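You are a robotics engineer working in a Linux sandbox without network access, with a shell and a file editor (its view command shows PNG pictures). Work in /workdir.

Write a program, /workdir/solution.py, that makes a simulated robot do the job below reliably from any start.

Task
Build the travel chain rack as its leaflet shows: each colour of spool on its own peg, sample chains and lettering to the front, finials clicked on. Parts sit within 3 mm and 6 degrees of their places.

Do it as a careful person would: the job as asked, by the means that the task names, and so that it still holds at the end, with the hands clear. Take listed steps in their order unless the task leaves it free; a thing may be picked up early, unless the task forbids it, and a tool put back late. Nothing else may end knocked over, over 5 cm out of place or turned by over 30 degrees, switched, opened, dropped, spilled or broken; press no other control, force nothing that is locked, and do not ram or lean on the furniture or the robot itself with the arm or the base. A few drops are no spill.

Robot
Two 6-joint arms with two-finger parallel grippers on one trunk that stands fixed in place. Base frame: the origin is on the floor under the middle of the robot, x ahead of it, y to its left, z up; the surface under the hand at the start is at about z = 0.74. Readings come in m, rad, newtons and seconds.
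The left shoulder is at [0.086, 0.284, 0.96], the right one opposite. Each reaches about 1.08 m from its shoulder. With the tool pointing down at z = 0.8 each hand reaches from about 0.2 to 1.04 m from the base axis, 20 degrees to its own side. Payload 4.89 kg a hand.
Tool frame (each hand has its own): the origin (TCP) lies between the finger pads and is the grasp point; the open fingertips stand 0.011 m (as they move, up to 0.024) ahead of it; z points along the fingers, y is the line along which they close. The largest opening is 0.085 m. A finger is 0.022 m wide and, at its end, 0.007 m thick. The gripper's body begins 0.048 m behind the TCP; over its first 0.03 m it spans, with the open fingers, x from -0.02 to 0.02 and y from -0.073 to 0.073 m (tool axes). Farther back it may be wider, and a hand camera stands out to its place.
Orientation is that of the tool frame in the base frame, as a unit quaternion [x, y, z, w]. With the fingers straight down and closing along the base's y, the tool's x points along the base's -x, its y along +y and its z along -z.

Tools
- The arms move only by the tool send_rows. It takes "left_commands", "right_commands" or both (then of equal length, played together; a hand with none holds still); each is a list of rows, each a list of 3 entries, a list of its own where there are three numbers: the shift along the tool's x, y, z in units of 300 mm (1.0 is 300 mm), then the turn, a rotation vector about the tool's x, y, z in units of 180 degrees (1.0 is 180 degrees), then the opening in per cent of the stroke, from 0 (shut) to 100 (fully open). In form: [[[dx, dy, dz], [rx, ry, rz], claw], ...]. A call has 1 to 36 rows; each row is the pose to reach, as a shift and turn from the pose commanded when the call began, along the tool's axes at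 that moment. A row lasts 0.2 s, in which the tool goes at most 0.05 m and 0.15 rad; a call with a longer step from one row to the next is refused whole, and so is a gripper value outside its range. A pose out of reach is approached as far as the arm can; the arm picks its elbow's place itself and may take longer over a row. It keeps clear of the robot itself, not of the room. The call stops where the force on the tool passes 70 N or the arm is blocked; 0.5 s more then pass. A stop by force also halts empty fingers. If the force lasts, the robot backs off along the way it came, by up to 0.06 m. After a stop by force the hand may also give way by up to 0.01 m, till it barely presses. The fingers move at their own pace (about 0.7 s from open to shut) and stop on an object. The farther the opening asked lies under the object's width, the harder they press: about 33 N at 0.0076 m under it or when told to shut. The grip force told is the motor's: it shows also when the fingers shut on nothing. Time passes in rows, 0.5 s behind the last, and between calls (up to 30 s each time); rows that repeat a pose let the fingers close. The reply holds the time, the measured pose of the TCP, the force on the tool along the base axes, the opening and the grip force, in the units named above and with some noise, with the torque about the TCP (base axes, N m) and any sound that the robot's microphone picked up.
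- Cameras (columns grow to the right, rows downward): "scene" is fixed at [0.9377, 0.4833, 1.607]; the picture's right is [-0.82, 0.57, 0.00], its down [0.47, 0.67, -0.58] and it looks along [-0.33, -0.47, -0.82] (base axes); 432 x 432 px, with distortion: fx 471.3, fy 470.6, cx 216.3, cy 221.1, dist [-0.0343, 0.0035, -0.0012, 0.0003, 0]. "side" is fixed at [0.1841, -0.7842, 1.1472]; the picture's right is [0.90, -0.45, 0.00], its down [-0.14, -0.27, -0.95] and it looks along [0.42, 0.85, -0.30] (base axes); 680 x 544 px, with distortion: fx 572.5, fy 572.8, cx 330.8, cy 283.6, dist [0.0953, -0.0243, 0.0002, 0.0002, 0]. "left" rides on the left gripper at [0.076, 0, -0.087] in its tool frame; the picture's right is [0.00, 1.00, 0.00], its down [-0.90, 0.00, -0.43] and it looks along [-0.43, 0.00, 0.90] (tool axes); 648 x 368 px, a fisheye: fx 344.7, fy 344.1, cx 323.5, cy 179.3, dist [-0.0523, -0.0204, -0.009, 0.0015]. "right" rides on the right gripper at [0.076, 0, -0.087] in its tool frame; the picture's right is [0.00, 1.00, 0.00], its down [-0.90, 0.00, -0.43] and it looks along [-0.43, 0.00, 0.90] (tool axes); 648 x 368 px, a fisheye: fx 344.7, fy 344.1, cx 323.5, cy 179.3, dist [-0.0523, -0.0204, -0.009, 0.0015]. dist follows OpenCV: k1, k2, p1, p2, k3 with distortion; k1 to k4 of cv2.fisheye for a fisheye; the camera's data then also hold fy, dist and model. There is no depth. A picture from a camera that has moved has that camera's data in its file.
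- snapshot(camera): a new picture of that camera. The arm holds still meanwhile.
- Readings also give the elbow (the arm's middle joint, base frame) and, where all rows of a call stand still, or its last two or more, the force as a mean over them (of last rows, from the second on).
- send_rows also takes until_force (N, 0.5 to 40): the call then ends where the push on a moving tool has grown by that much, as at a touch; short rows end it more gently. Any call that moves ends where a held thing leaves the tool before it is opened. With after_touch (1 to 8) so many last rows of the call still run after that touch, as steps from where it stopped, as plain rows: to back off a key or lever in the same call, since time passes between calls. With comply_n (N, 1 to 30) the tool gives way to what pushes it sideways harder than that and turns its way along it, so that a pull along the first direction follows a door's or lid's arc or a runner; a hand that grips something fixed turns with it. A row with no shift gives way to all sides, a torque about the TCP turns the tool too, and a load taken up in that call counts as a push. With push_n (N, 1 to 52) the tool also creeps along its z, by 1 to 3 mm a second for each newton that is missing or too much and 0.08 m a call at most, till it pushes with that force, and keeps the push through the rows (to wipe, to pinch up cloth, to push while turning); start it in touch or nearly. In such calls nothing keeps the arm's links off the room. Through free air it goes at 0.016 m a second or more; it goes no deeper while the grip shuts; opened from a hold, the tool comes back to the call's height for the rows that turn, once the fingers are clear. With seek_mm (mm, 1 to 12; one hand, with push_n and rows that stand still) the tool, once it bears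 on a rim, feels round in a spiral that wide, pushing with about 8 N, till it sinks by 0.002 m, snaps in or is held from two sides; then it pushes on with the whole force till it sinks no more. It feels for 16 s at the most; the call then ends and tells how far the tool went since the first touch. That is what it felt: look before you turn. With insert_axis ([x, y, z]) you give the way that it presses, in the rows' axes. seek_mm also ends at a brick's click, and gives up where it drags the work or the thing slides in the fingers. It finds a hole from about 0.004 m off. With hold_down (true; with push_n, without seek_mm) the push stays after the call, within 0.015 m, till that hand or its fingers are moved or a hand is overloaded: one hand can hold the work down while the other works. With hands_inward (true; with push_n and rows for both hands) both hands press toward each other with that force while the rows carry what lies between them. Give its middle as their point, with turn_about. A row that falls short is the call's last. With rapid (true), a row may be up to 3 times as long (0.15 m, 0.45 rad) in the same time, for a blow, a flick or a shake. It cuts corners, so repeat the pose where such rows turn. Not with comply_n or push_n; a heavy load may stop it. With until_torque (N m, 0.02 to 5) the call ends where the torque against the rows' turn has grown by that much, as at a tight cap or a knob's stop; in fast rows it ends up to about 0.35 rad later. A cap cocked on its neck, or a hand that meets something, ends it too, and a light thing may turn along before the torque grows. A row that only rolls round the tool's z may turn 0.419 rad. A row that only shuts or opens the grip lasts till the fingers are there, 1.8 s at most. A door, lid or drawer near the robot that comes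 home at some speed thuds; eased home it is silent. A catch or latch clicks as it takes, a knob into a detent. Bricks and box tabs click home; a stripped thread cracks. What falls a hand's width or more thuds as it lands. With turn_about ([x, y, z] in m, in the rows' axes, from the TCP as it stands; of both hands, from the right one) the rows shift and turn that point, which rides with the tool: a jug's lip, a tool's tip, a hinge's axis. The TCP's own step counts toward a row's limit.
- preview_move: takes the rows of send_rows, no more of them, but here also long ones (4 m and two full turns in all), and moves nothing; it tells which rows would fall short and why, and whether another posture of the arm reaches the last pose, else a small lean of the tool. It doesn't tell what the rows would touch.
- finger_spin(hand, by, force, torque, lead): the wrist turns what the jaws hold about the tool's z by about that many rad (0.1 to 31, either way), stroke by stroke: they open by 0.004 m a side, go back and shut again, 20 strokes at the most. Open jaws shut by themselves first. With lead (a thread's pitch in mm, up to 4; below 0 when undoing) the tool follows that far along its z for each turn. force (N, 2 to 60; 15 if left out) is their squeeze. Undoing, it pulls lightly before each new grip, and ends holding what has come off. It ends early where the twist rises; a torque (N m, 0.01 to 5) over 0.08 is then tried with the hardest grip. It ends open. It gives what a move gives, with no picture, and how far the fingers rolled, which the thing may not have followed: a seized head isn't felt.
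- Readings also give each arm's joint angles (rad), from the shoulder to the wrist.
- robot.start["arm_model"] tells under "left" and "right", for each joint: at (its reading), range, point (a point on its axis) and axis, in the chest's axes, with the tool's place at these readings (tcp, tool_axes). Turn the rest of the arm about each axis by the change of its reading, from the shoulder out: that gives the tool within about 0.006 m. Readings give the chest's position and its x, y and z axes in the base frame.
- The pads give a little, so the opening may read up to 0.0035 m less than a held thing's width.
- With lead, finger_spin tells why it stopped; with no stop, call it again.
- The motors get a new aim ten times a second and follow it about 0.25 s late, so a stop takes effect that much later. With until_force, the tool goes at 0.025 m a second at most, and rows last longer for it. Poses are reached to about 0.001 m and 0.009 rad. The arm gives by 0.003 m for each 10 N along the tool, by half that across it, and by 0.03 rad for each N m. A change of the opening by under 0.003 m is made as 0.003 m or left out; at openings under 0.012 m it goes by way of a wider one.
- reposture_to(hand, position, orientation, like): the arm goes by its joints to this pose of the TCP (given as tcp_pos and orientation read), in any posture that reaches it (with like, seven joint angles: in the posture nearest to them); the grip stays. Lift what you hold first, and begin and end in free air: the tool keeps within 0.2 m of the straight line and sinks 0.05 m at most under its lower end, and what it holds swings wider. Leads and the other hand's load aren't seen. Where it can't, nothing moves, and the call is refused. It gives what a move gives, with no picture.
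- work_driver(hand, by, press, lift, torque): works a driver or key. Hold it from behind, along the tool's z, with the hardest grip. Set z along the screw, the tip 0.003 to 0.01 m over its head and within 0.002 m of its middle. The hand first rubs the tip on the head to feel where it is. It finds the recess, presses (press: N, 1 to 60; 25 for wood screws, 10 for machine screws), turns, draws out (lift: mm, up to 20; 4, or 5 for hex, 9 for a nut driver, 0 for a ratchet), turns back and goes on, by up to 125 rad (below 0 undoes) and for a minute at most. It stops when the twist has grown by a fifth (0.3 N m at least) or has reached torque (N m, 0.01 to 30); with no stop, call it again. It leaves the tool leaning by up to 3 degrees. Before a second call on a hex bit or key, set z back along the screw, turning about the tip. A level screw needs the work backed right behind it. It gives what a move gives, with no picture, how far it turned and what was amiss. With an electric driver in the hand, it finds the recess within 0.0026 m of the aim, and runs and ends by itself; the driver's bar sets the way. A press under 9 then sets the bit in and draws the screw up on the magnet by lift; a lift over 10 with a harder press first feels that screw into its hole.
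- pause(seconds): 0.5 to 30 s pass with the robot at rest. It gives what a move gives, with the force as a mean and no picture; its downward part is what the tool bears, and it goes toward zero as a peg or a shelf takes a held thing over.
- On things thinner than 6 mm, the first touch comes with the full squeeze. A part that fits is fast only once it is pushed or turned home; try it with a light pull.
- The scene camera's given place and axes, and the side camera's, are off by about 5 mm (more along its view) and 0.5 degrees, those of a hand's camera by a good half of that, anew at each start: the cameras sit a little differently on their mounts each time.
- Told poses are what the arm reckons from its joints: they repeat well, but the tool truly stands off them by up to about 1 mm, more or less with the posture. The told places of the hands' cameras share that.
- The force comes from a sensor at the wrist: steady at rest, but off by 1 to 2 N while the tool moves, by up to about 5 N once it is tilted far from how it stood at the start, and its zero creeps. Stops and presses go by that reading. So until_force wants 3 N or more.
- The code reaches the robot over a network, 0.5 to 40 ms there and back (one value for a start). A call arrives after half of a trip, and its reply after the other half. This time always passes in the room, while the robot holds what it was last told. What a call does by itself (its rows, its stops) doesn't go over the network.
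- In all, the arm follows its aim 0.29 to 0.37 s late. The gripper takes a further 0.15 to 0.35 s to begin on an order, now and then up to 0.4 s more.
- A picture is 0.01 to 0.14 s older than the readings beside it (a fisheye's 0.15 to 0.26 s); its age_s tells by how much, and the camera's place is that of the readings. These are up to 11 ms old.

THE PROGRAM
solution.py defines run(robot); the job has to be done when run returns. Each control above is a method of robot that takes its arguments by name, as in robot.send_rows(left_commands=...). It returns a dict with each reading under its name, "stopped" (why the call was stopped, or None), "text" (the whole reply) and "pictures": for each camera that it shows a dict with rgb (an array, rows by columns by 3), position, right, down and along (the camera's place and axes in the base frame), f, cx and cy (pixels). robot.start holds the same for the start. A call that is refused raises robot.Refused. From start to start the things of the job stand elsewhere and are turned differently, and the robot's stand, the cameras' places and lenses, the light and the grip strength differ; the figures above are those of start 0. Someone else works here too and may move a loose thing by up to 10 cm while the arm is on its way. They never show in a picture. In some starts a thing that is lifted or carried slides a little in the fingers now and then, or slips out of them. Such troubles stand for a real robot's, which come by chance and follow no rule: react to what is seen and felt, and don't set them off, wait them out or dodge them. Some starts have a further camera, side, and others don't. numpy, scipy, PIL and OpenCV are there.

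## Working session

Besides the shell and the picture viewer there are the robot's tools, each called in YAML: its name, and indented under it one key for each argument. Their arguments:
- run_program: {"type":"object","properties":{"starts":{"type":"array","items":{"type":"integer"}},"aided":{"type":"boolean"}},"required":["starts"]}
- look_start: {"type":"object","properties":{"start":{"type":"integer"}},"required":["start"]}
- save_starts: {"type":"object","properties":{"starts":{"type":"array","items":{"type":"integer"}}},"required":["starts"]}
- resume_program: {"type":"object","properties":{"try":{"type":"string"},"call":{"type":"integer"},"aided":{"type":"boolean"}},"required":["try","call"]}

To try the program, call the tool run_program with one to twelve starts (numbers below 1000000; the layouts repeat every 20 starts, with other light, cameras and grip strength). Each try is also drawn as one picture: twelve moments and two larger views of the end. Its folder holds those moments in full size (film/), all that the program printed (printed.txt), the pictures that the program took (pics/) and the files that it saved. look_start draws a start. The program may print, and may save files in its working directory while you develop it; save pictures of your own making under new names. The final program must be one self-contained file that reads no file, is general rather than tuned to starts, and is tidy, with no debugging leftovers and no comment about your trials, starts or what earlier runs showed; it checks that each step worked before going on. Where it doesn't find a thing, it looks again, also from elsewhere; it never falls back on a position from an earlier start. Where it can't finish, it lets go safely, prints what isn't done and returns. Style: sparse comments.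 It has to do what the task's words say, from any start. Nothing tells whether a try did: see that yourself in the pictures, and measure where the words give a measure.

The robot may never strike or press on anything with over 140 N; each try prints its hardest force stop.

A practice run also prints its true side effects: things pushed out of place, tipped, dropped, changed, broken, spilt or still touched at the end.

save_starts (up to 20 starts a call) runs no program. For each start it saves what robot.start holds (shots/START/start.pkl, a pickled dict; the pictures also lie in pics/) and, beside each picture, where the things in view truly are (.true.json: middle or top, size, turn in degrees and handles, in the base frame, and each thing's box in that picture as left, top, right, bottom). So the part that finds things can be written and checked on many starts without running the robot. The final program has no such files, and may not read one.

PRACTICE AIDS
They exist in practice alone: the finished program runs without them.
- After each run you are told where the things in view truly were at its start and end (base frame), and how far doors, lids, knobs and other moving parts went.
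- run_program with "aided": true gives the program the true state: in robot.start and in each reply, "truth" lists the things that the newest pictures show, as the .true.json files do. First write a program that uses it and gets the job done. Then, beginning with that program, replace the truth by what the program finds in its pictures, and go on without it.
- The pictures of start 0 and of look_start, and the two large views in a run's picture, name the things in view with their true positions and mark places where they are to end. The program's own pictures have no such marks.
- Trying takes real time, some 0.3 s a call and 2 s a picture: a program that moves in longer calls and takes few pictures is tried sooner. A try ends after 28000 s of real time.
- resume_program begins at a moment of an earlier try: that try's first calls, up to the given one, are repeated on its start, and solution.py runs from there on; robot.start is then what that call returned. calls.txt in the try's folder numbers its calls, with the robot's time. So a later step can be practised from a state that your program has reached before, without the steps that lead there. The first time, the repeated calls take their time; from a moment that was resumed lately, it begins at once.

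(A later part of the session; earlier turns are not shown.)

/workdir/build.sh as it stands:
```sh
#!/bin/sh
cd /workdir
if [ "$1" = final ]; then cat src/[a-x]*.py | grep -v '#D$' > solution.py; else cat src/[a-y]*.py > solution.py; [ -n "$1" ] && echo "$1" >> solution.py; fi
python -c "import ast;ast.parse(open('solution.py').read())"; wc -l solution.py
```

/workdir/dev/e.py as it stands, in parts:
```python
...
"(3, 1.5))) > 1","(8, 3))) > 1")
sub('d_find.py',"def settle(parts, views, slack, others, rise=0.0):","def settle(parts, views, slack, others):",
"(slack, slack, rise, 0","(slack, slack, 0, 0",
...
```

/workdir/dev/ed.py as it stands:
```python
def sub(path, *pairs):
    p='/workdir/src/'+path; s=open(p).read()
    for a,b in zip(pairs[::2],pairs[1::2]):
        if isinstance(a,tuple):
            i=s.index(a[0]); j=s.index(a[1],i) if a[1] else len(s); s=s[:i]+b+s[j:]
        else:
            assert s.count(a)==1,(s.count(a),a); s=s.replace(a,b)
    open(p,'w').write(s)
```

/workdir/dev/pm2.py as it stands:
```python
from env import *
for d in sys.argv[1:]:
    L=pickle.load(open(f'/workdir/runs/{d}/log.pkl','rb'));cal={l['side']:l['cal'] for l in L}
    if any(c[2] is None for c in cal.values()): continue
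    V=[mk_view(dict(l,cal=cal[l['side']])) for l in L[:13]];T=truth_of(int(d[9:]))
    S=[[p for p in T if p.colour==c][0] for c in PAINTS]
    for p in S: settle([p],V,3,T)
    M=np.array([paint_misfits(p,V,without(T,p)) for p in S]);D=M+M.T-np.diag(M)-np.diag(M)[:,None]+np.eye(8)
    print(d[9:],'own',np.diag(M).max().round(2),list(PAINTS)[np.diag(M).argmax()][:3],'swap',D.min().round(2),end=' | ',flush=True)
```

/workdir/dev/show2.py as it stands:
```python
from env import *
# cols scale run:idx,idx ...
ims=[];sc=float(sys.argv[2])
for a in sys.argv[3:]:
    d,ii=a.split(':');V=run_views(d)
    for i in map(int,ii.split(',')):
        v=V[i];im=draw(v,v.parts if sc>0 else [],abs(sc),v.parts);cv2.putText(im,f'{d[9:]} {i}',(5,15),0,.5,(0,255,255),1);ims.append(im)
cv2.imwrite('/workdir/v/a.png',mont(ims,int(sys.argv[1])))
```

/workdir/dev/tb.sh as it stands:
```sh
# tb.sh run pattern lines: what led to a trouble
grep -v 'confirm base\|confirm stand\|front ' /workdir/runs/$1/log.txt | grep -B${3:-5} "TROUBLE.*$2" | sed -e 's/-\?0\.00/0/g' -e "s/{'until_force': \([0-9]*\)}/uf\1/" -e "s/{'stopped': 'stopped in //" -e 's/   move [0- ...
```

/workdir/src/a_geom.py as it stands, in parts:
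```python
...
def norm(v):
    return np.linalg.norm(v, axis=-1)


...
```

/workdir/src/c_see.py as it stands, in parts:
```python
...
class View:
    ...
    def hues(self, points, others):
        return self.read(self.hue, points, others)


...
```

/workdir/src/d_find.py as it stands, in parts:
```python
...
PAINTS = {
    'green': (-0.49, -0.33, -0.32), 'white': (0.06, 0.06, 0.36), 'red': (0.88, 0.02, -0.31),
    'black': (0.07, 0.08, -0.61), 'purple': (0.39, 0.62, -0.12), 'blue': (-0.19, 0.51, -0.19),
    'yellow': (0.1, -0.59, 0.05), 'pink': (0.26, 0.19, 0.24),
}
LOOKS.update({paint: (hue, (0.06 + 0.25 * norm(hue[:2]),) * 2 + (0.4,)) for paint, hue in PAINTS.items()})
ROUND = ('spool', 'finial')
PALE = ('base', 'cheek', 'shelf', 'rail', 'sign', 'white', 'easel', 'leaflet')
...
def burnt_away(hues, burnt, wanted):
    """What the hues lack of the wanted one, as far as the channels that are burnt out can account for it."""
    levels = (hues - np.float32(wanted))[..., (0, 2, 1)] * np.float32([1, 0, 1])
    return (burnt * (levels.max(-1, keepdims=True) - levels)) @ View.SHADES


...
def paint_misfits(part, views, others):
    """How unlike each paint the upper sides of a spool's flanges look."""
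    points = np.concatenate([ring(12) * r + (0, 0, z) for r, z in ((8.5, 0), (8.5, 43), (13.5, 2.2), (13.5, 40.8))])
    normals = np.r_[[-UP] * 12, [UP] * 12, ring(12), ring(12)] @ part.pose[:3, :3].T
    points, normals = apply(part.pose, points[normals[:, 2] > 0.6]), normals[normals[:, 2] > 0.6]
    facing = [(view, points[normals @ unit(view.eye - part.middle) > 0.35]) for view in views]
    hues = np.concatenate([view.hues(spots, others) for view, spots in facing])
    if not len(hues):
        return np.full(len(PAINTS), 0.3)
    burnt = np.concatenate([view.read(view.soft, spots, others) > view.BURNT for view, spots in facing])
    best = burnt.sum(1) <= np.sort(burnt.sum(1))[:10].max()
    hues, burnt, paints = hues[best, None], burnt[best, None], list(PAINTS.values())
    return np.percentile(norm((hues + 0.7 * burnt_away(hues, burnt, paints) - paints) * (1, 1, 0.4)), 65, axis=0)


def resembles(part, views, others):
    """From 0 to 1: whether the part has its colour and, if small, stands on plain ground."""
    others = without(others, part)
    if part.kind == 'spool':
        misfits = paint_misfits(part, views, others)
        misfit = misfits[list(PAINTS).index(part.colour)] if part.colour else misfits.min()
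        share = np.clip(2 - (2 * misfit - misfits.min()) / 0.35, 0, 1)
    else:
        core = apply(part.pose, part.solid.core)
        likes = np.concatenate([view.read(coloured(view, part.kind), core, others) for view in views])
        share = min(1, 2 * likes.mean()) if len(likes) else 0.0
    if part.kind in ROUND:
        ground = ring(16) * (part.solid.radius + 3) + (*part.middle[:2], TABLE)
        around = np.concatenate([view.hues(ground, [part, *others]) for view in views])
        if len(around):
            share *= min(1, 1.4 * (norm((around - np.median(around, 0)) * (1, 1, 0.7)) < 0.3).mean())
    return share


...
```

```bash
cd /workdir/dev && export OMP_NUM_THREADS=1 && python - <<'EOF'
from ed import sub
sub('d_find.py',("    'green': (-0.49","}\nLOOKS.update"),"""    'green': (-0.51, -0.34, -0.35), 'white': (0.06, 0.06, 0.34), 'red': (0.9, 0.02, -0.34),
    'black': (0.07, 0.08, -0.65), 'purple': (0.41, 0.64, -0.15), 'blue': (-0.22, 0.52, -0.23),
    'yellow': (0.13, -0.7, 0.02), 'pink': (0.3, 0.2, 0.21),
""")
EOF
python pm2.py 020_start141 018_start126 014_start108 014_start111 012_start66 014_start101 & ls ../v/suite | grep -c "yellow\|pink"; cat hunt2.py | head -12 | cut -c1-200; wait; cd ..; ./build.sh
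```

```text
7
from env import *
F=sorted(sum((glob.glob(f'v/suite/{a}.pkl') for a in sys.argv[3:]),[]))[int(sys.argv[1])::int(sys.argv[2])]
for f in F:
    p,V,K,cl,T=case(f);t0=time.time();R=Hunt(p,V,K,cl).find()
    alt=[r.merit for r in R if norm(r.middle-R[0].middle)>12]
    s=f'{R[0].merit:.2f}({R[0].share:.2f}) '+(f'd{norm(R[0].middle-T[0]):.0f}' if T else fmt(R[0].middle))+f' t{tilt(R[0].pose):.0f}/{T and T[1]} alt {max(alt,default=0):.2f}' if R else '-'
    print(f[8:-4],s,f'{time.time()-t0:.0f}s',flush=True)
141 own 0.13 red swap 0.42 | 126 own 0.21 red swap 0.22 | 108 own 0.26 yel swap 0.24 | 111 own 0.42 yel swap 0.21 | 66 own 0.25 yel swap 0.51 | 101 own 0.13 yel swap 0.54 | 1982 solution.py
```

run_program:
  starts: [141,142,236,276,211,215,246,287,272,239]

```text
start 141: the program ran to its end; ended at 647 s after 316 calls; force stops 0; side effects: none; picture: runs/026_start141/film.png
truly, at the start (base frame, m): travel rack base middle [0.693, -0.04, 0.75], turned 1.0 degrees; stepped plywood cheek middle [0.703, 0.21, 0.849], turned -90.0 degrees; stepped plywood cheek middle [0.702, 0.15, 0.849], turned -90.0 degrees; peg shelf middle [0.402, -0.181, 0.758], turned 92.0 degrees; velvet sample bar middle [0.753, -0.277, 0.766], turned -99.0 degrees; peg shelf middle [0.607, -0.284, 0.758], turned -97.0 degrees; velvet sample bar middle [0.815, -0.289, 0.766], turned -87.0 degrees; red painted spool middle [0.542, -0.016, 0.762], turned 89.0 degrees; blue painted spool middle [0.488, 0.093, 0.762], turned 113.0 degrees; yellow painted spool middle [0.512, -0.164, 0.762], turned 127.0 degrees; green painted spool middle [0.433, 0.042, 0.762], turned 82.0 degrees; black painted spool middle [0.483, 0.018, 0.762], turned -116.0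 degrees; pink painted spool middle [0.507, -0.109, 0.762], turned -40.0 degrees; white painted spool middle [0.482, 0.293, 0.762], turned -14.0 degrees; purple painted spool middle [0.484, -0.035, 0.762], turned 108.0 degrees; grooved top rail middle [0.672, -0.292, 0.747], turned -88.0 degrees
truly, at the end (base frame, m): travel rack base middle [0.693, -0.04, 0.75], turned 1.0 degrees; stepped plywood cheek middle [0.783, -0.039, 0.851], turned 1.0 degrees; stepped plywood cheek middle [0.604, -0.042, 0.851], turned 1.0 degrees; peg shelf middle [0.694, -0.072, 0.819], turned 1.0 degrees; velvet sample bar middle [0.695, -0.102, 0.799], turned 1.0 degrees; peg shelf middle [0.693, -0.006, 0.864], turned -179.0 degrees; velvet sample bar middle [0.693, -0.036, 0.844], turned 1.0 degrees; red painted spool middle [0.634, -0.073, 0.833], turned -180.0 degrees; blue painted spool middle [0.674, -0.072, 0.833], turned 23.0 degrees; yellow painted spool middle [0.714, -0.071, 0.833], turned 158.0 degrees; green painted spool middle [0.754, -0.072, 0.833], turned -23.0 degrees; black painted spool middle [0.633, -0.006, 0.878], turned -160.0 degrees; pink painted spool middle [0.672, -0.006, 0.878], turned -69.0 degrees; white painted spool middle [0.713, -0.005, 0.878], turned -73.0 degrees; purple painted spool middle [0.753, -0.005, 0.878], turned 63.0 degrees; grooved top rail middle [0.693, 0.026, 0.938], turned -179.0 degrees
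the purple spool has been moved; trying again

start 142: the program ran to its end; ended at 739 s after 331 calls; force stops 0; side effects: none; picture: runs/026_start142/film.png
truly, at the start (base frame, m): travel rack base middle [0.739, 0.005, 0.75], turned 78.0 degrees; stepped plywood cheek middle [0.779, 0.253, 0.849], turned -95.0 degrees; stepped plywood cheek middle [0.773, 0.193, 0.849], turned -95.0 degrees; peg shelf middle [0.479, -0.024, 0.758], turned 77.0 degrees; velvet sample bar middle [0.8, -0.245, 0.766], turned -90.0 degrees; peg shelf middle [0.597, -0.295, 0.758], turned -55.0 degrees; velvet sample bar middle [0.95, -0.247, 0.766], turned 129.0 degrees; red painted spool middle [0.594, 0.033, 0.762], turned 91.0 degrees; blue painted spool middle [0.533, 0.221, 0.762], turned 99.0 degrees; yellow painted spool middle [0.587, -0.148, 0.762], turned 86.0 degrees; green painted spool middle [0.615, 0.197, 0.762], turned 88.0 degrees; black painted spool middle [0.573, 0.129, 0.762], turned 103.0 degrees; pink painted spool middle [0.594, -0.042, 0.762], turned 114.0 degrees; white painted spool middle [0.525, 0.328, 0.762], turned 95.0 degrees; purple painted spool middle [0.607, 0.077, 0.762], turned 90.0 degrees; grooved top rail middle [0.737, -0.282, 0.747], turned 88.0 degrees
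truly, at the end (base frame, m): travel rack base middle [0.739, 0.005, 0.75], turned 78.0 degrees; stepped plywood cheek middle [0.72, -0.083, 0.851], turned 78.0 degrees; stepped plywood cheek middle [0.758, 0.093, 0.851], turned 78.0 degrees; peg shelf middle [0.769, -0.001, 0.819], turned 78.0 degrees; velvet sample bar middle [0.735, 0.006, 0.844], turned 78.0 degrees; peg shelf middle [0.705, 0.012, 0.864], turned -102.0 degrees; velvet sample bar middle [0.798, -0.007, 0.799], turned 78.0 degrees; red painted spool middle [0.756, -0.06, 0.833], turned 109.0 degrees; blue painted spool middle [0.765, -0.02, 0.833], turned 55.0 degrees; yellow painted spool middle [0.773, 0.018, 0.833], turned 55.0 degrees; green painted spool middle [0.781, 0.058, 0.833], turned 135.0 degrees; black painted spool middle [0.692, -0.047, 0.878], turned 135.0 degrees; pink painted spool middle [0.701, -0.008, 0.878], turned 101.0 degrees; white painted spool middle [0.709, 0.032, 0.878], turned 23.0 degrees; purple painted spool middle [0.718, 0.071, 0.878], turned -5.0 degrees; grooved top rail middle [0.675, 0.02, 0.938], turned 78.0 degrees

start 236: the program ran to its end; ended at 932 s after 391 calls; force stops 0; side effects: none; picture: runs/026_start236/film.png
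truly, at the start (base frame, m): travel rack base middle [0.791, -0.039, 0.75], turned 92.0 degrees; stepped plywood cheek middle [0.865, 0.205, 0.849], turned -95.0 degrees; stepped plywood cheek middle [0.859, 0.145, 0.849], turned -95.0 degrees; peg shelf middle [0.669, -0.29, 0.758], turned -82.0 degrees; velvet sample bar middle [0.841, -0.29, 0.766], turned -94.0 degrees; peg shelf middle [0.564, -0.269, 0.758], turned -97.0 degrees; velvet sample bar middle [0.922, -0.243, 0.766], turned -84.0 degrees; red painted spool middle [0.65, -0.018, 0.762], turned -60.0 degrees; blue painted spool middle [0.563, 0.133, 0.762], turned 14.0 degrees; yellow painted spool middle [0.63, -0.129, 0.762], turned 86.0 degrees; green painted spool middle [0.688, 0.154, 0.762], turned 97.0 degrees; black painted spool middle [0.583, -0.022, 0.762], turned 120.0 degrees; pink painted spool middle [0.623, -0.079, 0.762], turned 78.0 degrees; white painted spool middle [0.682, 0.293, 0.762], turned 66.0 degrees; purple painted spool middle [0.604, 0.043, 0.762], turned 101.0 degrees; grooved top rail middle [0.746, -0.33, 0.747], turned -90.0 degrees
truly, at the end (base frame, m): travel rack base middle [0.791, -0.039, 0.75], turned 92.0 degrees; stepped plywood cheek middle [0.794, -0.129, 0.851], turned 92.0 degrees; stepped plywood cheek middle [0.789, 0.051, 0.851], turned 92.0 degrees; peg shelf middle [0.756, -0.04, 0.864], turned 92.0 degrees; velvet sample bar middle [0.787, -0.039, 0.844], turned 92.0 degrees; peg shelf middle [0.822, -0.038, 0.819], turned -88.0 degrees; velvet sample bar middle [0.852, -0.037, 0.799], turned 92.0 degrees; red painted spool middle [0.824, -0.097, 0.833], turned -88.0 degrees; blue painted spool middle [0.823, -0.057, 0.833], turned -67.0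 degrees; yellow painted spool middle [0.822, -0.018, 0.833], turned 114.0 degrees; green painted spool middle [0.82, 0.022, 0.833], turned 114.0 degrees; black painted spool middle [0.757, -0.1, 0.878], turned 122.0 degrees; pink painted spool middle [0.755, -0.059, 0.878], turned 88.0 degrees; white painted spool middle [0.755, -0.02, 0.878], turned -112.0 degrees; purple painted spool middle [0.753, 0.02, 0.878], turned 72.0 degrees; grooved top rail middle [0.726, -0.04, 0.938], turned -88.0 degrees
the rack has been moved; trying again

start 276: the program ran to its end; ended at 823 s after 355 calls; force stops 0; side effects: none; picture: runs/026_start276/film.png
truly, at the start (base frame, m): travel rack base middle [0.791, -0.039, 0.75], turned 92.0 degrees; stepped plywood cheek middle [0.865, 0.204, 0.849], turned -95.0 degrees; stepped plywood cheek middle [0.859, 0.145, 0.849], turned -95.0 degrees; peg shelf middle [0.669, -0.29, 0.758], turned -82.0 degrees; velvet sample bar middle [0.84, -0.29, 0.766], turned -94.0 degrees; peg shelf middle [0.564, -0.269, 0.758], turned -97.0 degrees; velvet sample bar middle [0.921, -0.243, 0.766], turned -84.0 degrees; red painted spool middle [0.65, -0.018, 0.762], turned -60.0 degrees; blue painted spool middle [0.564, 0.132, 0.762], turned 14.0 degrees; yellow painted spool middle [0.63, -0.13, 0.762], turned 86.0 degrees; green painted spool middle [0.688, 0.154, 0.762], turned 97.0 degrees; black painted spool middle [0.583, -0.023, 0.762], turned 120.0 degrees; pink painted spool middle [0.623, -0.079, 0.762], turned 78.0 degrees; white painted spool middle [0.682, 0.292, 0.762], turned 66.0 degrees; purple painted spool middle [0.604, 0.043, 0.762], turned 101.0 degrees; grooved top rail middle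 [0.746, -0.33, 0.747], turned -90.0 degrees
truly, at the end (base frame, m): travel rack base middle [0.791, -0.039, 0.75], turned 92.0 degrees; stepped plywood cheek middle [0.794, -0.129, 0.851], turned 92.0 degrees; stepped plywood cheek middle [0.788, 0.051, 0.851], turned 92.0 degrees; peg shelf middle [0.822, -0.038, 0.819], turned 92.0 degrees; velvet sample bar middle [0.787, -0.039, 0.844], turned 92.0 degrees; peg shelf middle [0.756, -0.041, 0.864], turned -88.0 degrees; velvet sample bar middle [0.852, -0.036, 0.799], turned 92.0 degrees; red painted spool middle [0.823, -0.098, 0.833], turned -75.0 degrees; blue painted spool middle [0.822, -0.058, 0.833], turned -64.0 degrees; yellow painted spool middle [0.821, -0.018, 0.833], turned 23.0 degrees; green painted spool middle [0.819, 0.022, 0.833], turned 114.0 degrees; black painted spool middle [0.758, -0.101, 0.878], turned 123.0 degrees; pink painted spool middle [0.756, -0.062, 0.878], turned 95.0 degrees; white painted spool middle [0.755, -0.021, 0.878], turned -96.0 degrees; purple painted spool middle [0.753, 0.019, 0.878], turned 73.0 degrees; grooved top rail middle [0.725, -0.043, 0.938], turned -88.0 degrees

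start 211: the program ran to its end; ended at 657 s after 308 calls; force stops 0; side effects: none; picture: runs/026_start211/film.png
truly, at the start (base frame, m): travel rack base middle [0.737, 0.12, 0.75], turned -112.0 degrees; stepped plywood cheek middle [0.76, 0.355, 0.849], turned -89.0 degrees; stepped plywood cheek middle [0.761, 0.295, 0.849], turned -89.0 degrees; peg shelf middle [0.365, -0.114, 0.758], turned -79.0 degrees; velvet sample bar middle [0.767, -0.145, 0.766], turned -86.0 degrees; peg shelf middle [0.58, -0.147, 0.758], turned -99.0 degrees; velvet sample bar middle [0.834, -0.151, 0.766], turned -88.0 degrees; red painted spool middle [0.568, 0.13, 0.762], turned 67.0 degrees; blue painted spool middle [0.49, 0.301, 0.762], turned 69.0 degrees; yellow painted spool middle [0.499, 0.099, 0.762], turned 58.0 degrees; green painted spool middle [0.505, 0.186, 0.762], turned 83.0 degrees; black painted spool middle [0.563, 0.274, 0.762], turned 62.0 degrees; pink painted spool middle [0.545, 0.027, 0.762], turned 3.0 degrees; white painted spool middle [0.476, 0.38, 0.762], turned -158.0 degrees; purple painted spool middle [0.583, 0.218, 0.762], turned -18.0 degrees; grooved top rail middle [0.674, -0.189, 0.747], turned -99.0 degrees
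truly, at the end (base frame, m): travel rack base middle [0.737, 0.12, 0.75], turned -112.0 degrees; stepped plywood cheek middle [0.771, 0.203, 0.851], turned -112.0 degrees; stepped plywood cheek middle [0.703, 0.036, 0.851], turned -112.0 degrees; peg shelf middle [0.708, 0.131, 0.819], turned 68.0 degrees; velvet sample bar middle [0.681, 0.143, 0.799], turned -112.0 degrees; peg shelf middle [0.769, 0.107, 0.864], turned 68.0 degrees; velvet sample bar middle [0.742, 0.119, 0.844], turned -112.0 degrees; red painted spool middle [0.731, 0.187, 0.833], turned 60.0 degrees; blue painted spool middle [0.716, 0.15, 0.833], turned 91.0 degrees; yellow painted spool middle [0.7, 0.113, 0.833], turned -1.0 degrees; green painted spool middle [0.686, 0.075, 0.833], turned 121.0 degrees; black painted spool middle [0.792, 0.162, 0.878], turned 77.0 degrees; pink painted spool middle [0.777, 0.126, 0.878], turned 71.0 degrees; white painted spool middle [0.763, 0.088, 0.878], turned -134.0 degrees; purple painted spool middle [0.747, 0.052, 0.878], turned -105.0 degrees; grooved top rail middle [0.799, 0.095, 0.938], turned 68.0 degrees

start 215: the program ran to its end; ended at 722 s after 337 calls; force stops 0; side effects: none; picture: runs/026_start215/film.png
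truly, at the start (base frame, m): travel rack base middle [0.799, -0.1, 0.75], turned -93.0 degrees; stepped plywood cheek middle [0.837, 0.159, 0.849], turned -89.0 degrees; stepped plywood cheek middle [0.839, 0.099, 0.849], turned -89.0 degrees; peg shelf middle [0.623, -0.388, 0.758], turned 116.0 degrees; velvet sample bar middle [0.837, -0.44, 0.766], turned -87.0 degrees; peg shelf middle [0.727, -0.361, 0.758], turned -90.0 degrees; velvet sample bar middle [1.038, -0.394, 0.766], turned 16.0 degrees; red painted spool middle [0.605, -0.061, 0.762], turned 66.0 degrees; blue painted spool middle [0.586, 0.108, 0.762], turned 90.0 degrees; yellow painted spool middle [0.598, -0.184, 0.762], turned 97.0 degrees; green painted spool middle [0.66, 0.133, 0.762], turned 67.0 degrees; black painted spool middle [0.67, 0.064, 0.762], turned 89.0 degrees; pink painted spool middle [0.654, -0.108, 0.762], turned 86.0 degrees; white painted spool middle [0.571, 0.211, 0.762], turned 76.0 degrees; purple painted spool middle [0.59, -0.123, 0.762], turned -97.0 degrees; grooved top rail middle [0.793, -0.386, 0.747], turned -88.0 degrees
truly, at the end (base frame, m): travel rack base middle [0.799, -0.1, 0.75], turned -93.0 degrees; stepped plywood cheek middle [0.804, -0.01, 0.851], turned -93.0 degrees; stepped plywood cheek middle [0.793, -0.19, 0.851], turned -93.0 degrees; peg shelf middle [0.768, -0.098, 0.819], turned -93.0 degrees; velvet sample bar middle [0.802, -0.101, 0.844], turned -93.0 degrees; peg shelf middle [0.833, -0.102, 0.864], turned -93.0 degrees; velvet sample bar middle [0.738, -0.097, 0.799], turned -93.0 degrees; red painted spool middle [0.771, -0.038, 0.833], turned 49.0 degrees; blue painted spool middle [0.768, -0.078, 0.833], turned 42.0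 degrees; yellow painted spool middle [0.767, -0.117, 0.833], turned 122.0 degrees; green painted spool middle [0.765, -0.158, 0.833], turned 79.0 degrees; black painted spool middle [0.837, -0.043, 0.878], turned 86.0 degrees; pink painted spool middle [0.835, -0.083, 0.878], turned 125.0 degrees; white painted spool middle [0.832, -0.123, 0.878], turned 87.0 degrees; purple painted spool middle [0.83, -0.162, 0.878], turned -176.0 degrees; grooved top rail middle [0.864, -0.104, 0.938], turned 87.0 degrees
the blue spool has been moved; trying again

start 246: the program ran to its end; ended at 796 s after 357 calls; force stops 0; side effects: none; picture: runs/026_start246/film.png
truly, at the start (base frame, m): travel rack base middle [0.649, -0.064, 0.75], turned -8.0 degrees; stepped plywood cheek middle [0.689, 0.186, 0.849], turned -88.0 degrees; stepped plywood cheek middle [0.692, 0.126, 0.849], turned -88.0 degrees; peg shelf middle [0.36, -0.173, 0.758], turned -19.0 degrees; velvet sample bar middle [0.698, -0.307, 0.766], turned -99.0 degrees; peg shelf middle [0.528, -0.383, 0.758], turned -84.0 degrees; velvet sample bar middle [0.879, -0.343, 0.766], turned -130.0 degrees; red painted spool middle [0.537, 0.085, 0.762], turned 134.0 degrees; blue painted spool middle [0.504, 0.216, 0.762], turned 89.0 degrees; yellow painted spool middle [0.548, -0.221, 0.762], turned 99.0 degrees; green painted spool middle [0.465, 0.144, 0.762], turned 153.0 degrees; black painted spool middle [0.432, -0.001, 0.762], turned 115.0 degrees; pink painted spool middle [0.452, -0.076, 0.762], turned 99.0 degrees; white painted spool middle [0.588, 0.32, 0.762], turned 51.0 degrees; purple painted spool middle [0.475, 0.085, 0.762], turned 117.0 degrees; grooved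 top rail middle [0.625, -0.288, 0.747], turned -92.0 degrees
truly, at the end (base frame, m): travel rack base middle [0.649, -0.064, 0.75], turned -8.0 degrees; stepped plywood cheek middle [0.739, -0.077, 0.851], turned -8.0 degrees; stepped plywood cheek middle [0.561, -0.052, 0.851], turned -8.0 degrees; peg shelf middle [0.645, -0.095, 0.819], turned -8.0 degrees; velvet sample bar middle [0.642, -0.125, 0.799], turned -8.0 degrees; peg shelf middle [0.655, -0.029, 0.864], turned -8.0 degrees; velvet sample bar middle [0.651, -0.06, 0.844], turned -8.0 degrees; red painted spool middle [0.587, -0.087, 0.833], turned 60.0 degrees; blue painted spool middle [0.626, -0.092, 0.833], turned 52.0 degrees; yellow painted spool middle [0.665, -0.098, 0.833], turned 92.0 degrees; green painted spool middle [0.705, -0.103, 0.833], turned 115.0 degrees; black painted spool middle [0.596, -0.021, 0.878], turned 62.0 degrees; pink painted spool middle [0.636, -0.026, 0.878], turned 90.0 degrees; white painted spool middle [0.675, -0.032, 0.878], turned 89.0 degrees; purple painted spool middle [0.715, -0.038, 0.878], turned 165.0 degrees; grooved top rail middle [0.659, 0.001, 0.938], turned 172.0 degrees
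the bar slipped out; trying again
the sign slipped out; trying again

start 287: the program ran to its end; ended at 670 s after 310 calls; force stops 0; side effects: none; picture: runs/026_start287/film.png
truly, at the start (base frame, m): travel rack base middle [0.709, 0.03, 0.75], turned -91.0 degrees; stepped plywood cheek middle [0.695, 0.257, 0.849], turned -84.0 degrees; stepped plywood cheek middle [0.701, 0.198, 0.849], turned -84.0 degrees; peg shelf middle [0.406, 0.066, 0.758], turned -81.0 degrees; velvet sample bar middle [0.71, -0.283, 0.766], turned -91.0 degrees; peg shelf middle [0.583, -0.291, 0.758], turned -87.0 degrees; velvet sample bar middle [0.778, -0.26, 0.766], turned 94.0 degrees; red painted spool middle [0.587, 0.008, 0.762], turned 126.0 degrees; blue painted spool middle [0.469, 0.252, 0.762], turned 69.0 degrees; yellow painted spool middle [0.467, -0.144, 0.762], turned -31.0 degrees; green painted spool middle [0.536, 0.197, 0.762], turned 159.0 degrees; black painted spool middle [0.553, 0.096, 0.762], turned 63.0 degrees; pink painted spool middle [0.528, -0.117, 0.762], turned -56.0 degrees; white painted spool middle [0.491, 0.318, 0.762], turned 88.0 degrees; purple painted spool middle [0.479, 0.039, 0.762], turned 120.0 degrees; grooved top rail middle [0.656, -0.269, 0.747], turned -87.0 degrees
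truly, at the end (base frame, m): travel rack base middle [0.709, 0.03, 0.75], turned -91.0 degrees; stepped plywood cheek middle [0.711, 0.12, 0.851], turned -91.0 degrees; stepped plywood cheek middle [0.709, -0.06, 0.851], turned -91.0 degrees; peg shelf middle [0.679, 0.03, 0.819], turned -91.0 degrees; velvet sample bar middle [0.649, 0.03, 0.799], turned -91.0 degrees; peg shelf middle [0.745, 0.029, 0.864], turned -91.0 degrees; velvet sample bar middle [0.714, 0.029, 0.844], turned -91.0 degrees; red painted spool middle [0.68, 0.09, 0.833], turned 156.0 degrees; blue painted spool middle [0.68, 0.05, 0.833], turned 113.0 degrees; yellow painted spool middle [0.679, 0.01, 0.833], turned 69.0 degrees; green painted spool middle [0.678, -0.03, 0.833], turned -142.0 degrees; black painted spool middle [0.746, 0.089, 0.878], turned 107.0 degrees; pink painted spool middle [0.746, 0.049, 0.878], turned -72.0 degrees; white painted spool middle [0.745, 0.009, 0.878], turned 97.0 degrees; purple painted spool middle [0.745, -0.031, 0.878], turned 89.0 degrees; grooved top rail middle [0.776, 0.029, 0.938], turned -91.0 degrees

start 272: the program ran to its end; ended at 754 s after 340 calls; force stops 0; side effects: none; picture: runs/026_start272/film.png
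truly, at the start (base frame, m): travel rack base middle [0.711, 0.1, 0.75], turned 171.0 degrees; stepped plywood cheek middle [0.758, 0.335, 0.849], turned -85.0 degrees; stepped plywood cheek middle [0.763, 0.276, 0.849], turned -85.0 degrees; peg shelf middle [0.622, -0.185, 0.758], turned -91.0 degrees; velvet sample bar middle [0.757, -0.174, 0.766], turned -101.0 degrees; peg shelf middle [0.488, -0.168, 0.758], turned -135.0 degrees; velvet sample bar middle [0.814, -0.17, 0.766], turned -89.0 degrees; red painted spool middle [0.518, 0.133, 0.762], turned 99.0 degrees; blue painted spool middle [0.604, 0.261, 0.762], turned 57.0 degrees; yellow painted spool middle [0.531, 0.025, 0.762], turned 85.0 degrees; green painted spool middle [0.442, 0.23, 0.762], turned 111.0 degrees; black painted spool middle [0.537, 0.239, 0.762], turned 66.0 degrees; pink painted spool middle [0.538, 0.071, 0.762], turned 173.0 degrees; white painted spool middle [0.465, 0.317, 0.762], turned 93.0 degrees; purple painted spool middle [0.555, 0.187, 0.762], turned 59.0 degrees; grooved top rail middle [0.678, -0.164, 0.747], turned -94.0 degrees
truly, at the end (base frame, m): travel rack base middle [0.711, 0.099, 0.75], turned 171.0 degrees; stepped plywood cheek middle [0.8, 0.085, 0.851], turned 171.0 degrees; stepped plywood cheek middle [0.622, 0.113, 0.851], turned 171.0 degrees; peg shelf middle [0.706, 0.065, 0.864], turned -9.0 degrees; velvet sample bar middle [0.71, 0.095, 0.844], turned 171.0 degrees; peg shelf middle [0.716, 0.13, 0.819], turned 171.0 degrees; velvet sample bar middle [0.721, 0.16, 0.799], turned 171.0 degrees; red painted spool middle [0.775, 0.12, 0.833], turned 13.0 degrees; blue painted spool middle [0.736, 0.126, 0.833], turned 94.0 degrees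; yellow painted spool middle [0.697, 0.133, 0.833], turned 149.0 degrees; green painted spool middle [0.658, 0.139, 0.833], turned 71.0 degrees; black painted spool middle [0.765, 0.055, 0.878], turned 134.0 degrees; pink painted spool middle [0.725, 0.061, 0.878], turned 119.0 degrees; white painted spool middle [0.687, 0.068, 0.878], turned 70.0 degrees; purple painted spool middle [0.646, 0.074, 0.878], turned 72.0 degrees; grooved top rail middle [0.701, 0.034, 0.938], turned 171.0 degrees
the black spool has been moved; trying again

start 239: the program ran to its end; ended at 693 s after 308 calls; force stops 0; side effects: none; picture: runs/026_start239/film.png
truly, at the start (base frame, m): travel rack base middle [0.727, 0.062, 0.75], turned 107.0 degrees; stepped plywood cheek middle [0.713, 0.297, 0.849], turned -89.0 degrees; stepped plywood cheek middle [0.715, 0.237, 0.849], turned -89.0 degrees; peg shelf middle [0.564, -0.191, 0.758], turned -95.0 degrees; velvet sample bar middle [0.736, -0.191, 0.766], turned -106.0 degrees; peg shelf middle [0.637, -0.206, 0.758], turned -96.0 degrees; velvet sample bar middle [0.855, -0.287, 0.766], turned 80.0 degrees; red painted spool middle [0.548, 0.075, 0.762], turned 92.0 degrees; blue painted spool middle [0.474, 0.201, 0.762], turned 77.0 degrees; yellow painted spool middle [0.498, 0.022, 0.762], turned 113.0 degrees; green painted spool middle [0.553, 0.269, 0.762], turned 142.0 degrees; black painted spool middle [0.562, 0.184, 0.762], turned 61.0 degrees; pink painted spool middle [0.549, -0.03, 0.762], turned 99.0 degrees; white painted spool middle [0.686, 0.359, 0.762], turned 123.0 degrees; purple painted spool middle [0.484, 0.08, 0.762], turned 96.0 degrees; grooved top rail middle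 [0.376, -0.137, 0.747], turned -110.0 degrees
truly, at the end (base frame, m): travel rack base middle [0.727, 0.062, 0.75], turned 107.0 degrees; stepped plywood cheek middle [0.754, -0.024, 0.851], turned 107.0 degrees; stepped plywood cheek middle [0.701, 0.148, 0.851], turned 107.0 degrees; peg shelf middle [0.757, 0.071, 0.819], turned -73.0 degrees; velvet sample bar middle [0.786, 0.081, 0.799], turned 107.0 degrees; peg shelf middle [0.694, 0.052, 0.864], turned -73.0 degrees; velvet sample bar middle [0.723, 0.061, 0.844], turned 108.0 degrees; red painted spool middle [0.775, 0.014, 0.833], turned 130.0 degrees; blue painted spool middle [0.763, 0.052, 0.833], turned 65.0 degrees; yellow painted spool middle [0.751, 0.09, 0.833], turned 116.0 degrees; green painted spool middle [0.739, 0.128, 0.833], turned -155.0 degrees; black painted spool middle [0.712, -0.006, 0.878], turned -20.0 degrees; pink painted spool middle [0.7, 0.033, 0.878], turned 86.0 degrees; white painted spool middle [0.689, 0.07, 0.878], turned 25.0 degrees; purple painted spool middle [0.677, 0.109, 0.878], turned 83.0 degrees; grooved top rail middle [0.665, 0.043, 0.938], turned -73.0 degrees
```

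```bash
cd /workdir/dev && export OMP_NUM_THREADS=1 && python - <<'EOF'
from ed import sub
sub('d_find.py',("    best = burnt.sum(1) <=","def resembles"),
"""    paints = list(PAINTS.values())
    errors = hues[:, None] + 0.8 * burnt_away(hues[:, None], burnt[:, None], paints) - paints
    errors[burnt.all(1), :, 2] = errors[burnt.all(1), :, 2].clip(0)
    misfits = norm(errors * (1, 1, 0.4))
    return 0.7 * np.percentile(misfits, 65, axis=0) + 0.3 * misfits.mean(0)


""")
EOF
(python pm2.py $(cd ../runs; ls -d 026_*) 018_start126 > /tmp/a.txt & python pm2.py $(cd ../runs; ls -d 014_*) > /tmp/b.txt; wait; cat /tmp/a.txt /tmp/b.txt); echo; cd ..; grep -h " stock " runs/026*/log.txt | cut -d' ' -f4- | sed 's/ 0\./ /g; s/spo //g'; sh dev/tb.sh 026_start236 'rack has' 1; grep "confirm base" runs/026_start236/log.txt | awk '{printf "%s ",$6}'; echo; cat dev/ends.py dev/tilts.py
```

```text
141 own 0.16 yel swap 0.2 | 142 own 0.11 gre swap 0.2 | 211 own 0.18 yel swap 0.21 | 215 own 0.1 yel swap 0.26 | 236 own 0.13 yel swap 0.28 | 239 own 0.2 yel swap 0.5 | 246 own 0.18 yel swap 0.51 | 272 own 0.18 yel swap 0.37 | 276 own 0.19 yel swap 0.25 | 287 own 0.15 red swap 0.41 | 126 own 0.13 yel swap 0.12 | 101 own 0.15 yel swap 0.49 | 103 own 0.2 yel swap 0.35 | 104 own 0.14 yel swap 0.5 | 107 own 0.17 red swap 0.39 | 108 own 0.21 yel swap 0.43 | 109 own 0.19 yel swap 0.37 | 111 own 0.37 yel swap 0.25 | 113 own 0.13 red swap 0.49 | 114 own 0.14 yel swap 0.42 | 117 own 0.12 yel swap 0.32 | 119 own 0.15 yel swap 0.5 | 
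bas 77 sta 68 eas 68 bar 80 bar 75 she 62 she 58 rai 76 88 82 81 80 79 79 72 71 fin 1.00 fin 83
bas 59 sta 59 eas 50 bar 71 bar 57 she 70 she 65 rai 80 99 98 97 97 97 96 94 83 fin 1.00 fin 95
bas 67 sta 54 eas 43 bar 71 bar 66 she 71 she 67 rai 75 96 96 95 94 93 90 85 79 fin 99 fin 98
bas 79 sta 72 eas 68 bar 87 bar 66 she 82 she 81 rai 85 99 99 99 98 97 97 95 93 fin 1.00 fin 99
bas 74 sta 72 eas 77 bar 72 bar 68 she 67 she 60 rai 70 97 96 95 94 91 86 84 77 fin 1.00 fin 97
bas 70 sta 68 eas 60 bar 73 bar 72 she 70 she 66 rai 72 99 98 98 98 97 96 93 90 fin 99 fin 96
bas 81 sta 81 eas 66 bar 83 bar 79 she 91 she 86 rai 90 97 95 95 94 93 93 93 91 fin 98 fin 97
bas 85 sta 82 eas 75 bar 83 bar 81 she 83 she 80 rai 81 97 96 96 95 94 93 93 91 fin 1.00 fin 98
bas 67 sta 60 eas 73 bar 68 bar 63 she 74 she 72 rai 80 99 99 98 97 96 94 93 79 fin 99 fin 98
bas 87 sta 85 eas 76 bar 89 bar 82 she 86 she 85 rai 89 99 99 98 97 97 96 94 91 fin 1.00 fin 98
v69 in hand 0.89 [0 -0.02 -0.01 0 0 0.01] 0.89 [-0.01 -0.02 -0.21 0 0.09 0.01] 14.00
v69 TROUBLE the rack has been moved
1.00 1.00 1.00 1.00 0.71 0.93 0.80 0.95 0.93 0.85 0.86 0.86 0.84 0.83 0.90 0.86 0.91 0.88 0.91 0.90 0.72 0.63 0.73 0.69 0.74 0.72 0.78 0.71 0.85 0.57 0.57 0.50 0.67 0.54 0.52 0.78 0.77 0.88 0.91 0.91 0.90 0.79 0.79 
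from env import *
# crops of the rack in the last four views
ims=[]
for d in sorted(glob.glob(f'/workdir/runs/{sys.argv[1]}')):
    V=run_views(d.split('/')[-1]);P=[v.parts for v in V if v.parts][-1];b=[p for p in P if p.kind=='base'][0]
    V=sorted(V[-4:],key=lambda v:apply(inv(b.pose),v.eye)[1])
    for v in (V[0],V[-1]):
        im=crop(v,apply(b.pose,(0,30,150)),120,1.3);cv2.putText(im,d.split('start')[1],(5,15),0,.5,(0,255,255),1);ims.append(im)
cv2.imwrite('/workdir/v/a.png',mont(ims,4))
from env import *
for d in sorted(glob.glob(f'/workdir/runs/{sys.argv[1]}')):
    d=d.split('/')[-1];L=pickle.load(open(f'runs/{d}/log.pkl','rb'));V=[mk_view(l) for l in L[-5:]];P=V[-1].parts;out=[]
    R=[p for p in P if p.seat is not None]
    if len(R)<19: print(d,'unfinished');continue
    for p in R:
        if p.kind in('sign','finial','rail'):
            m,s=fit([p],V,p.pose,(2,2,3,9 if p.kind=='sign' else .1,2 if p.kind=='sign' else .1,2),P);x=untwist(inv(p.pose)@m@p.pose)*DEG
            out.append(f'{p.kind} {s:.2f} dz {x[2]:.1f}'+(f' tilt {x[3]:.1f} {x[4]:.1f}' if p.kind=='sign' else ''))
            if p.kind=='sign':
                m,s=fit([p],V[:1],p.pose,(1,1,.1,9,.1,1),P);x=untwist(inv(p.pose)@m@p.pose)*DEG;out.append(f'one view {s:.2f} y {x[1]:.1f} tilt {x[3]:.1f}')
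    print(d,' | '.join(out))
```

```bash
cd /workdir && export OMP_NUM_THREADS=1 && grep "confirm base" runs/026_start236/log.txt | sed -n 30,35p | cut -d' ' -f2-; grep -h -B1 "has been moved" runs/0{12,13,14,15,17,18,26}*/log.txt | grep confirm | sed 's/.*confirm //; s/[][]//g' | awk '{n=NF; printf "%s %s %.1f; ", $(n-8), $(n-6), sqrt($(n-5)^2+$(n-4)^2+$(n-3)^2)}'; echo; python dev/tilts.py '026_*' | cut -c10-160; cd dev; python ends.py '026_*'; cp ../v/a.png ../v/b.png; python show2.py 2 1.2 026_start236:69,65
```

```text
v65 confirm base 13 0.57 [2.1 -0.88 0.00 -0.00 0.00 -0.49]
v68 confirm base 14 0.57 [-2.2 1.0 -0.00 -0.00 0.00 0.24]
v69 confirm base 14 0.50 [-0.21 -0.05 -0.00 -0.00 0.00 0.11]
v74 confirm base 14 0.67 [0.02 -0.08 0.00 -0.00 -0.00 -0.20]
v80 confirm base 14 0.54 [-0.24 0.14 0.00 -0.00 0.00 0.24]
v81 confirm base 14 0.52 [-0.04 0.08 0.00 -0.00 -0.00 0.05]
spool 0.01 0.8; spool 0.00 0.0; finial 0.09 5.4; spool 0.07 3.0; finial 0.44 5.4; finial 0.11 5.7; cheek 0.47 4.6; spool 0.00 0.2; shelf 0.00 0.6; base 0.49 0.4; base 0.43 0.9; base 0.45 0.7; base 0.42 0.6; base 0.44 0.6; base 0.44 1.0; base 0.45 0.7; base 0.43 2.3; sign 0.20 5.2; sign 0.27 3.9; spool 0.03 1.9; shelf 0.01 3.3; base 0.46 0.2; base 0.45 0.3; base 0.49 0.5; base 0.49 0.1; base 0.47 0.0; base 0.45 0.2; base 0.46 0.9; base 0.46 0.5; base 0.44 0.5; base 0.46 0.3; base 0.46 0.4; base 0.46 0.4; base 0.45 1.1; base 0.45 0.3; base 0.44 1.1; base 0.42 0.5; base 0.46 0.7; base 0.45 0.6; spool 0.00 0.2; spool 0.06 5.5; spool 0.00 0.2; base 0.50 0.2; spool 0.01 2.2; 
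141 sign 0.93 dz 0.4 tilt -0.0 -0.1 | one view 0.94 y -0.0 tilt 0.2 | rail 0.90 dz -0.0 | finial 0.97 dz 0.3 | finial 0.97 dz -0.1
142 sign 0.88 dz 1.0 tilt 0.1 -0.0 | one view 0.99 y -0.0 tilt 0.0 | rail 0.94 dz 0.7 | finial 0.97 dz 0.4 | finial 0.93 dz 0.0
211 sign 0.77 dz -0.9 tilt 0.1 -0.2 | one view 0.96 y -0.0 tilt -0.0 | rail 0.96 dz -1.1 | finial 0.85 dz -0.8 | finial 1.00 dz -1.5
215 sign 0.87 dz -0.2 tilt 0.2 0.1 | one view 0.85 y 0.0 tilt 0.0 | rail 0.96 dz -0.3 | finial 0.96 dz -0.5 | finial 0.97 dz -0.2
236 sign 0.82 dz 0.3 tilt -0.1 -0.2 | one view 0.98 y 0.0 tilt 0.0 | rail 0.91 dz -0.2 | finial 0.97 dz -0.1 | finial 0.93 dz -0.4
239 sign 0.94 dz 0.2 tilt 0.2 0.1 | one view 0.93 y -0.0 tilt -0.0 | rail 0.89 dz -0.2 | finial 0.98 dz -0.4 | finial 0.99 dz 1.1
246 sign 0.91 dz 0.1 tilt -0.0 -0.0 | one view 0.98 y 0.0 tilt -0.0 | rail 0.90 dz -0.0 | finial 0.97 dz 1.3 | finial 0.95 dz -0.4
272 sign 0.96 dz 0.1 tilt 0.1 -0.0 | one view 0.92 y 0.0 tilt 0.0 | rail 0.94 dz -0.2 | finial 0.93 dz -0.3 | finial 1.00 dz 0.0
276 sign 0.87 dz -0.1 tilt 0.1 -0.2 | one view 0.97 y 0.0 tilt -0.0 | rail 0.89 dz -0.5 | finial 0.90 dz -0.3 | finial 0.90 dz -0.4
287 sign 0.85 dz 0.1 tilt 0.0 -0.1 | one view 0.90 y 0.0 tilt -0.0 | rail 0.94 dz -0.2 | finial 0.91 dz -0.3 | finial 0.85 dz 0.1
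```

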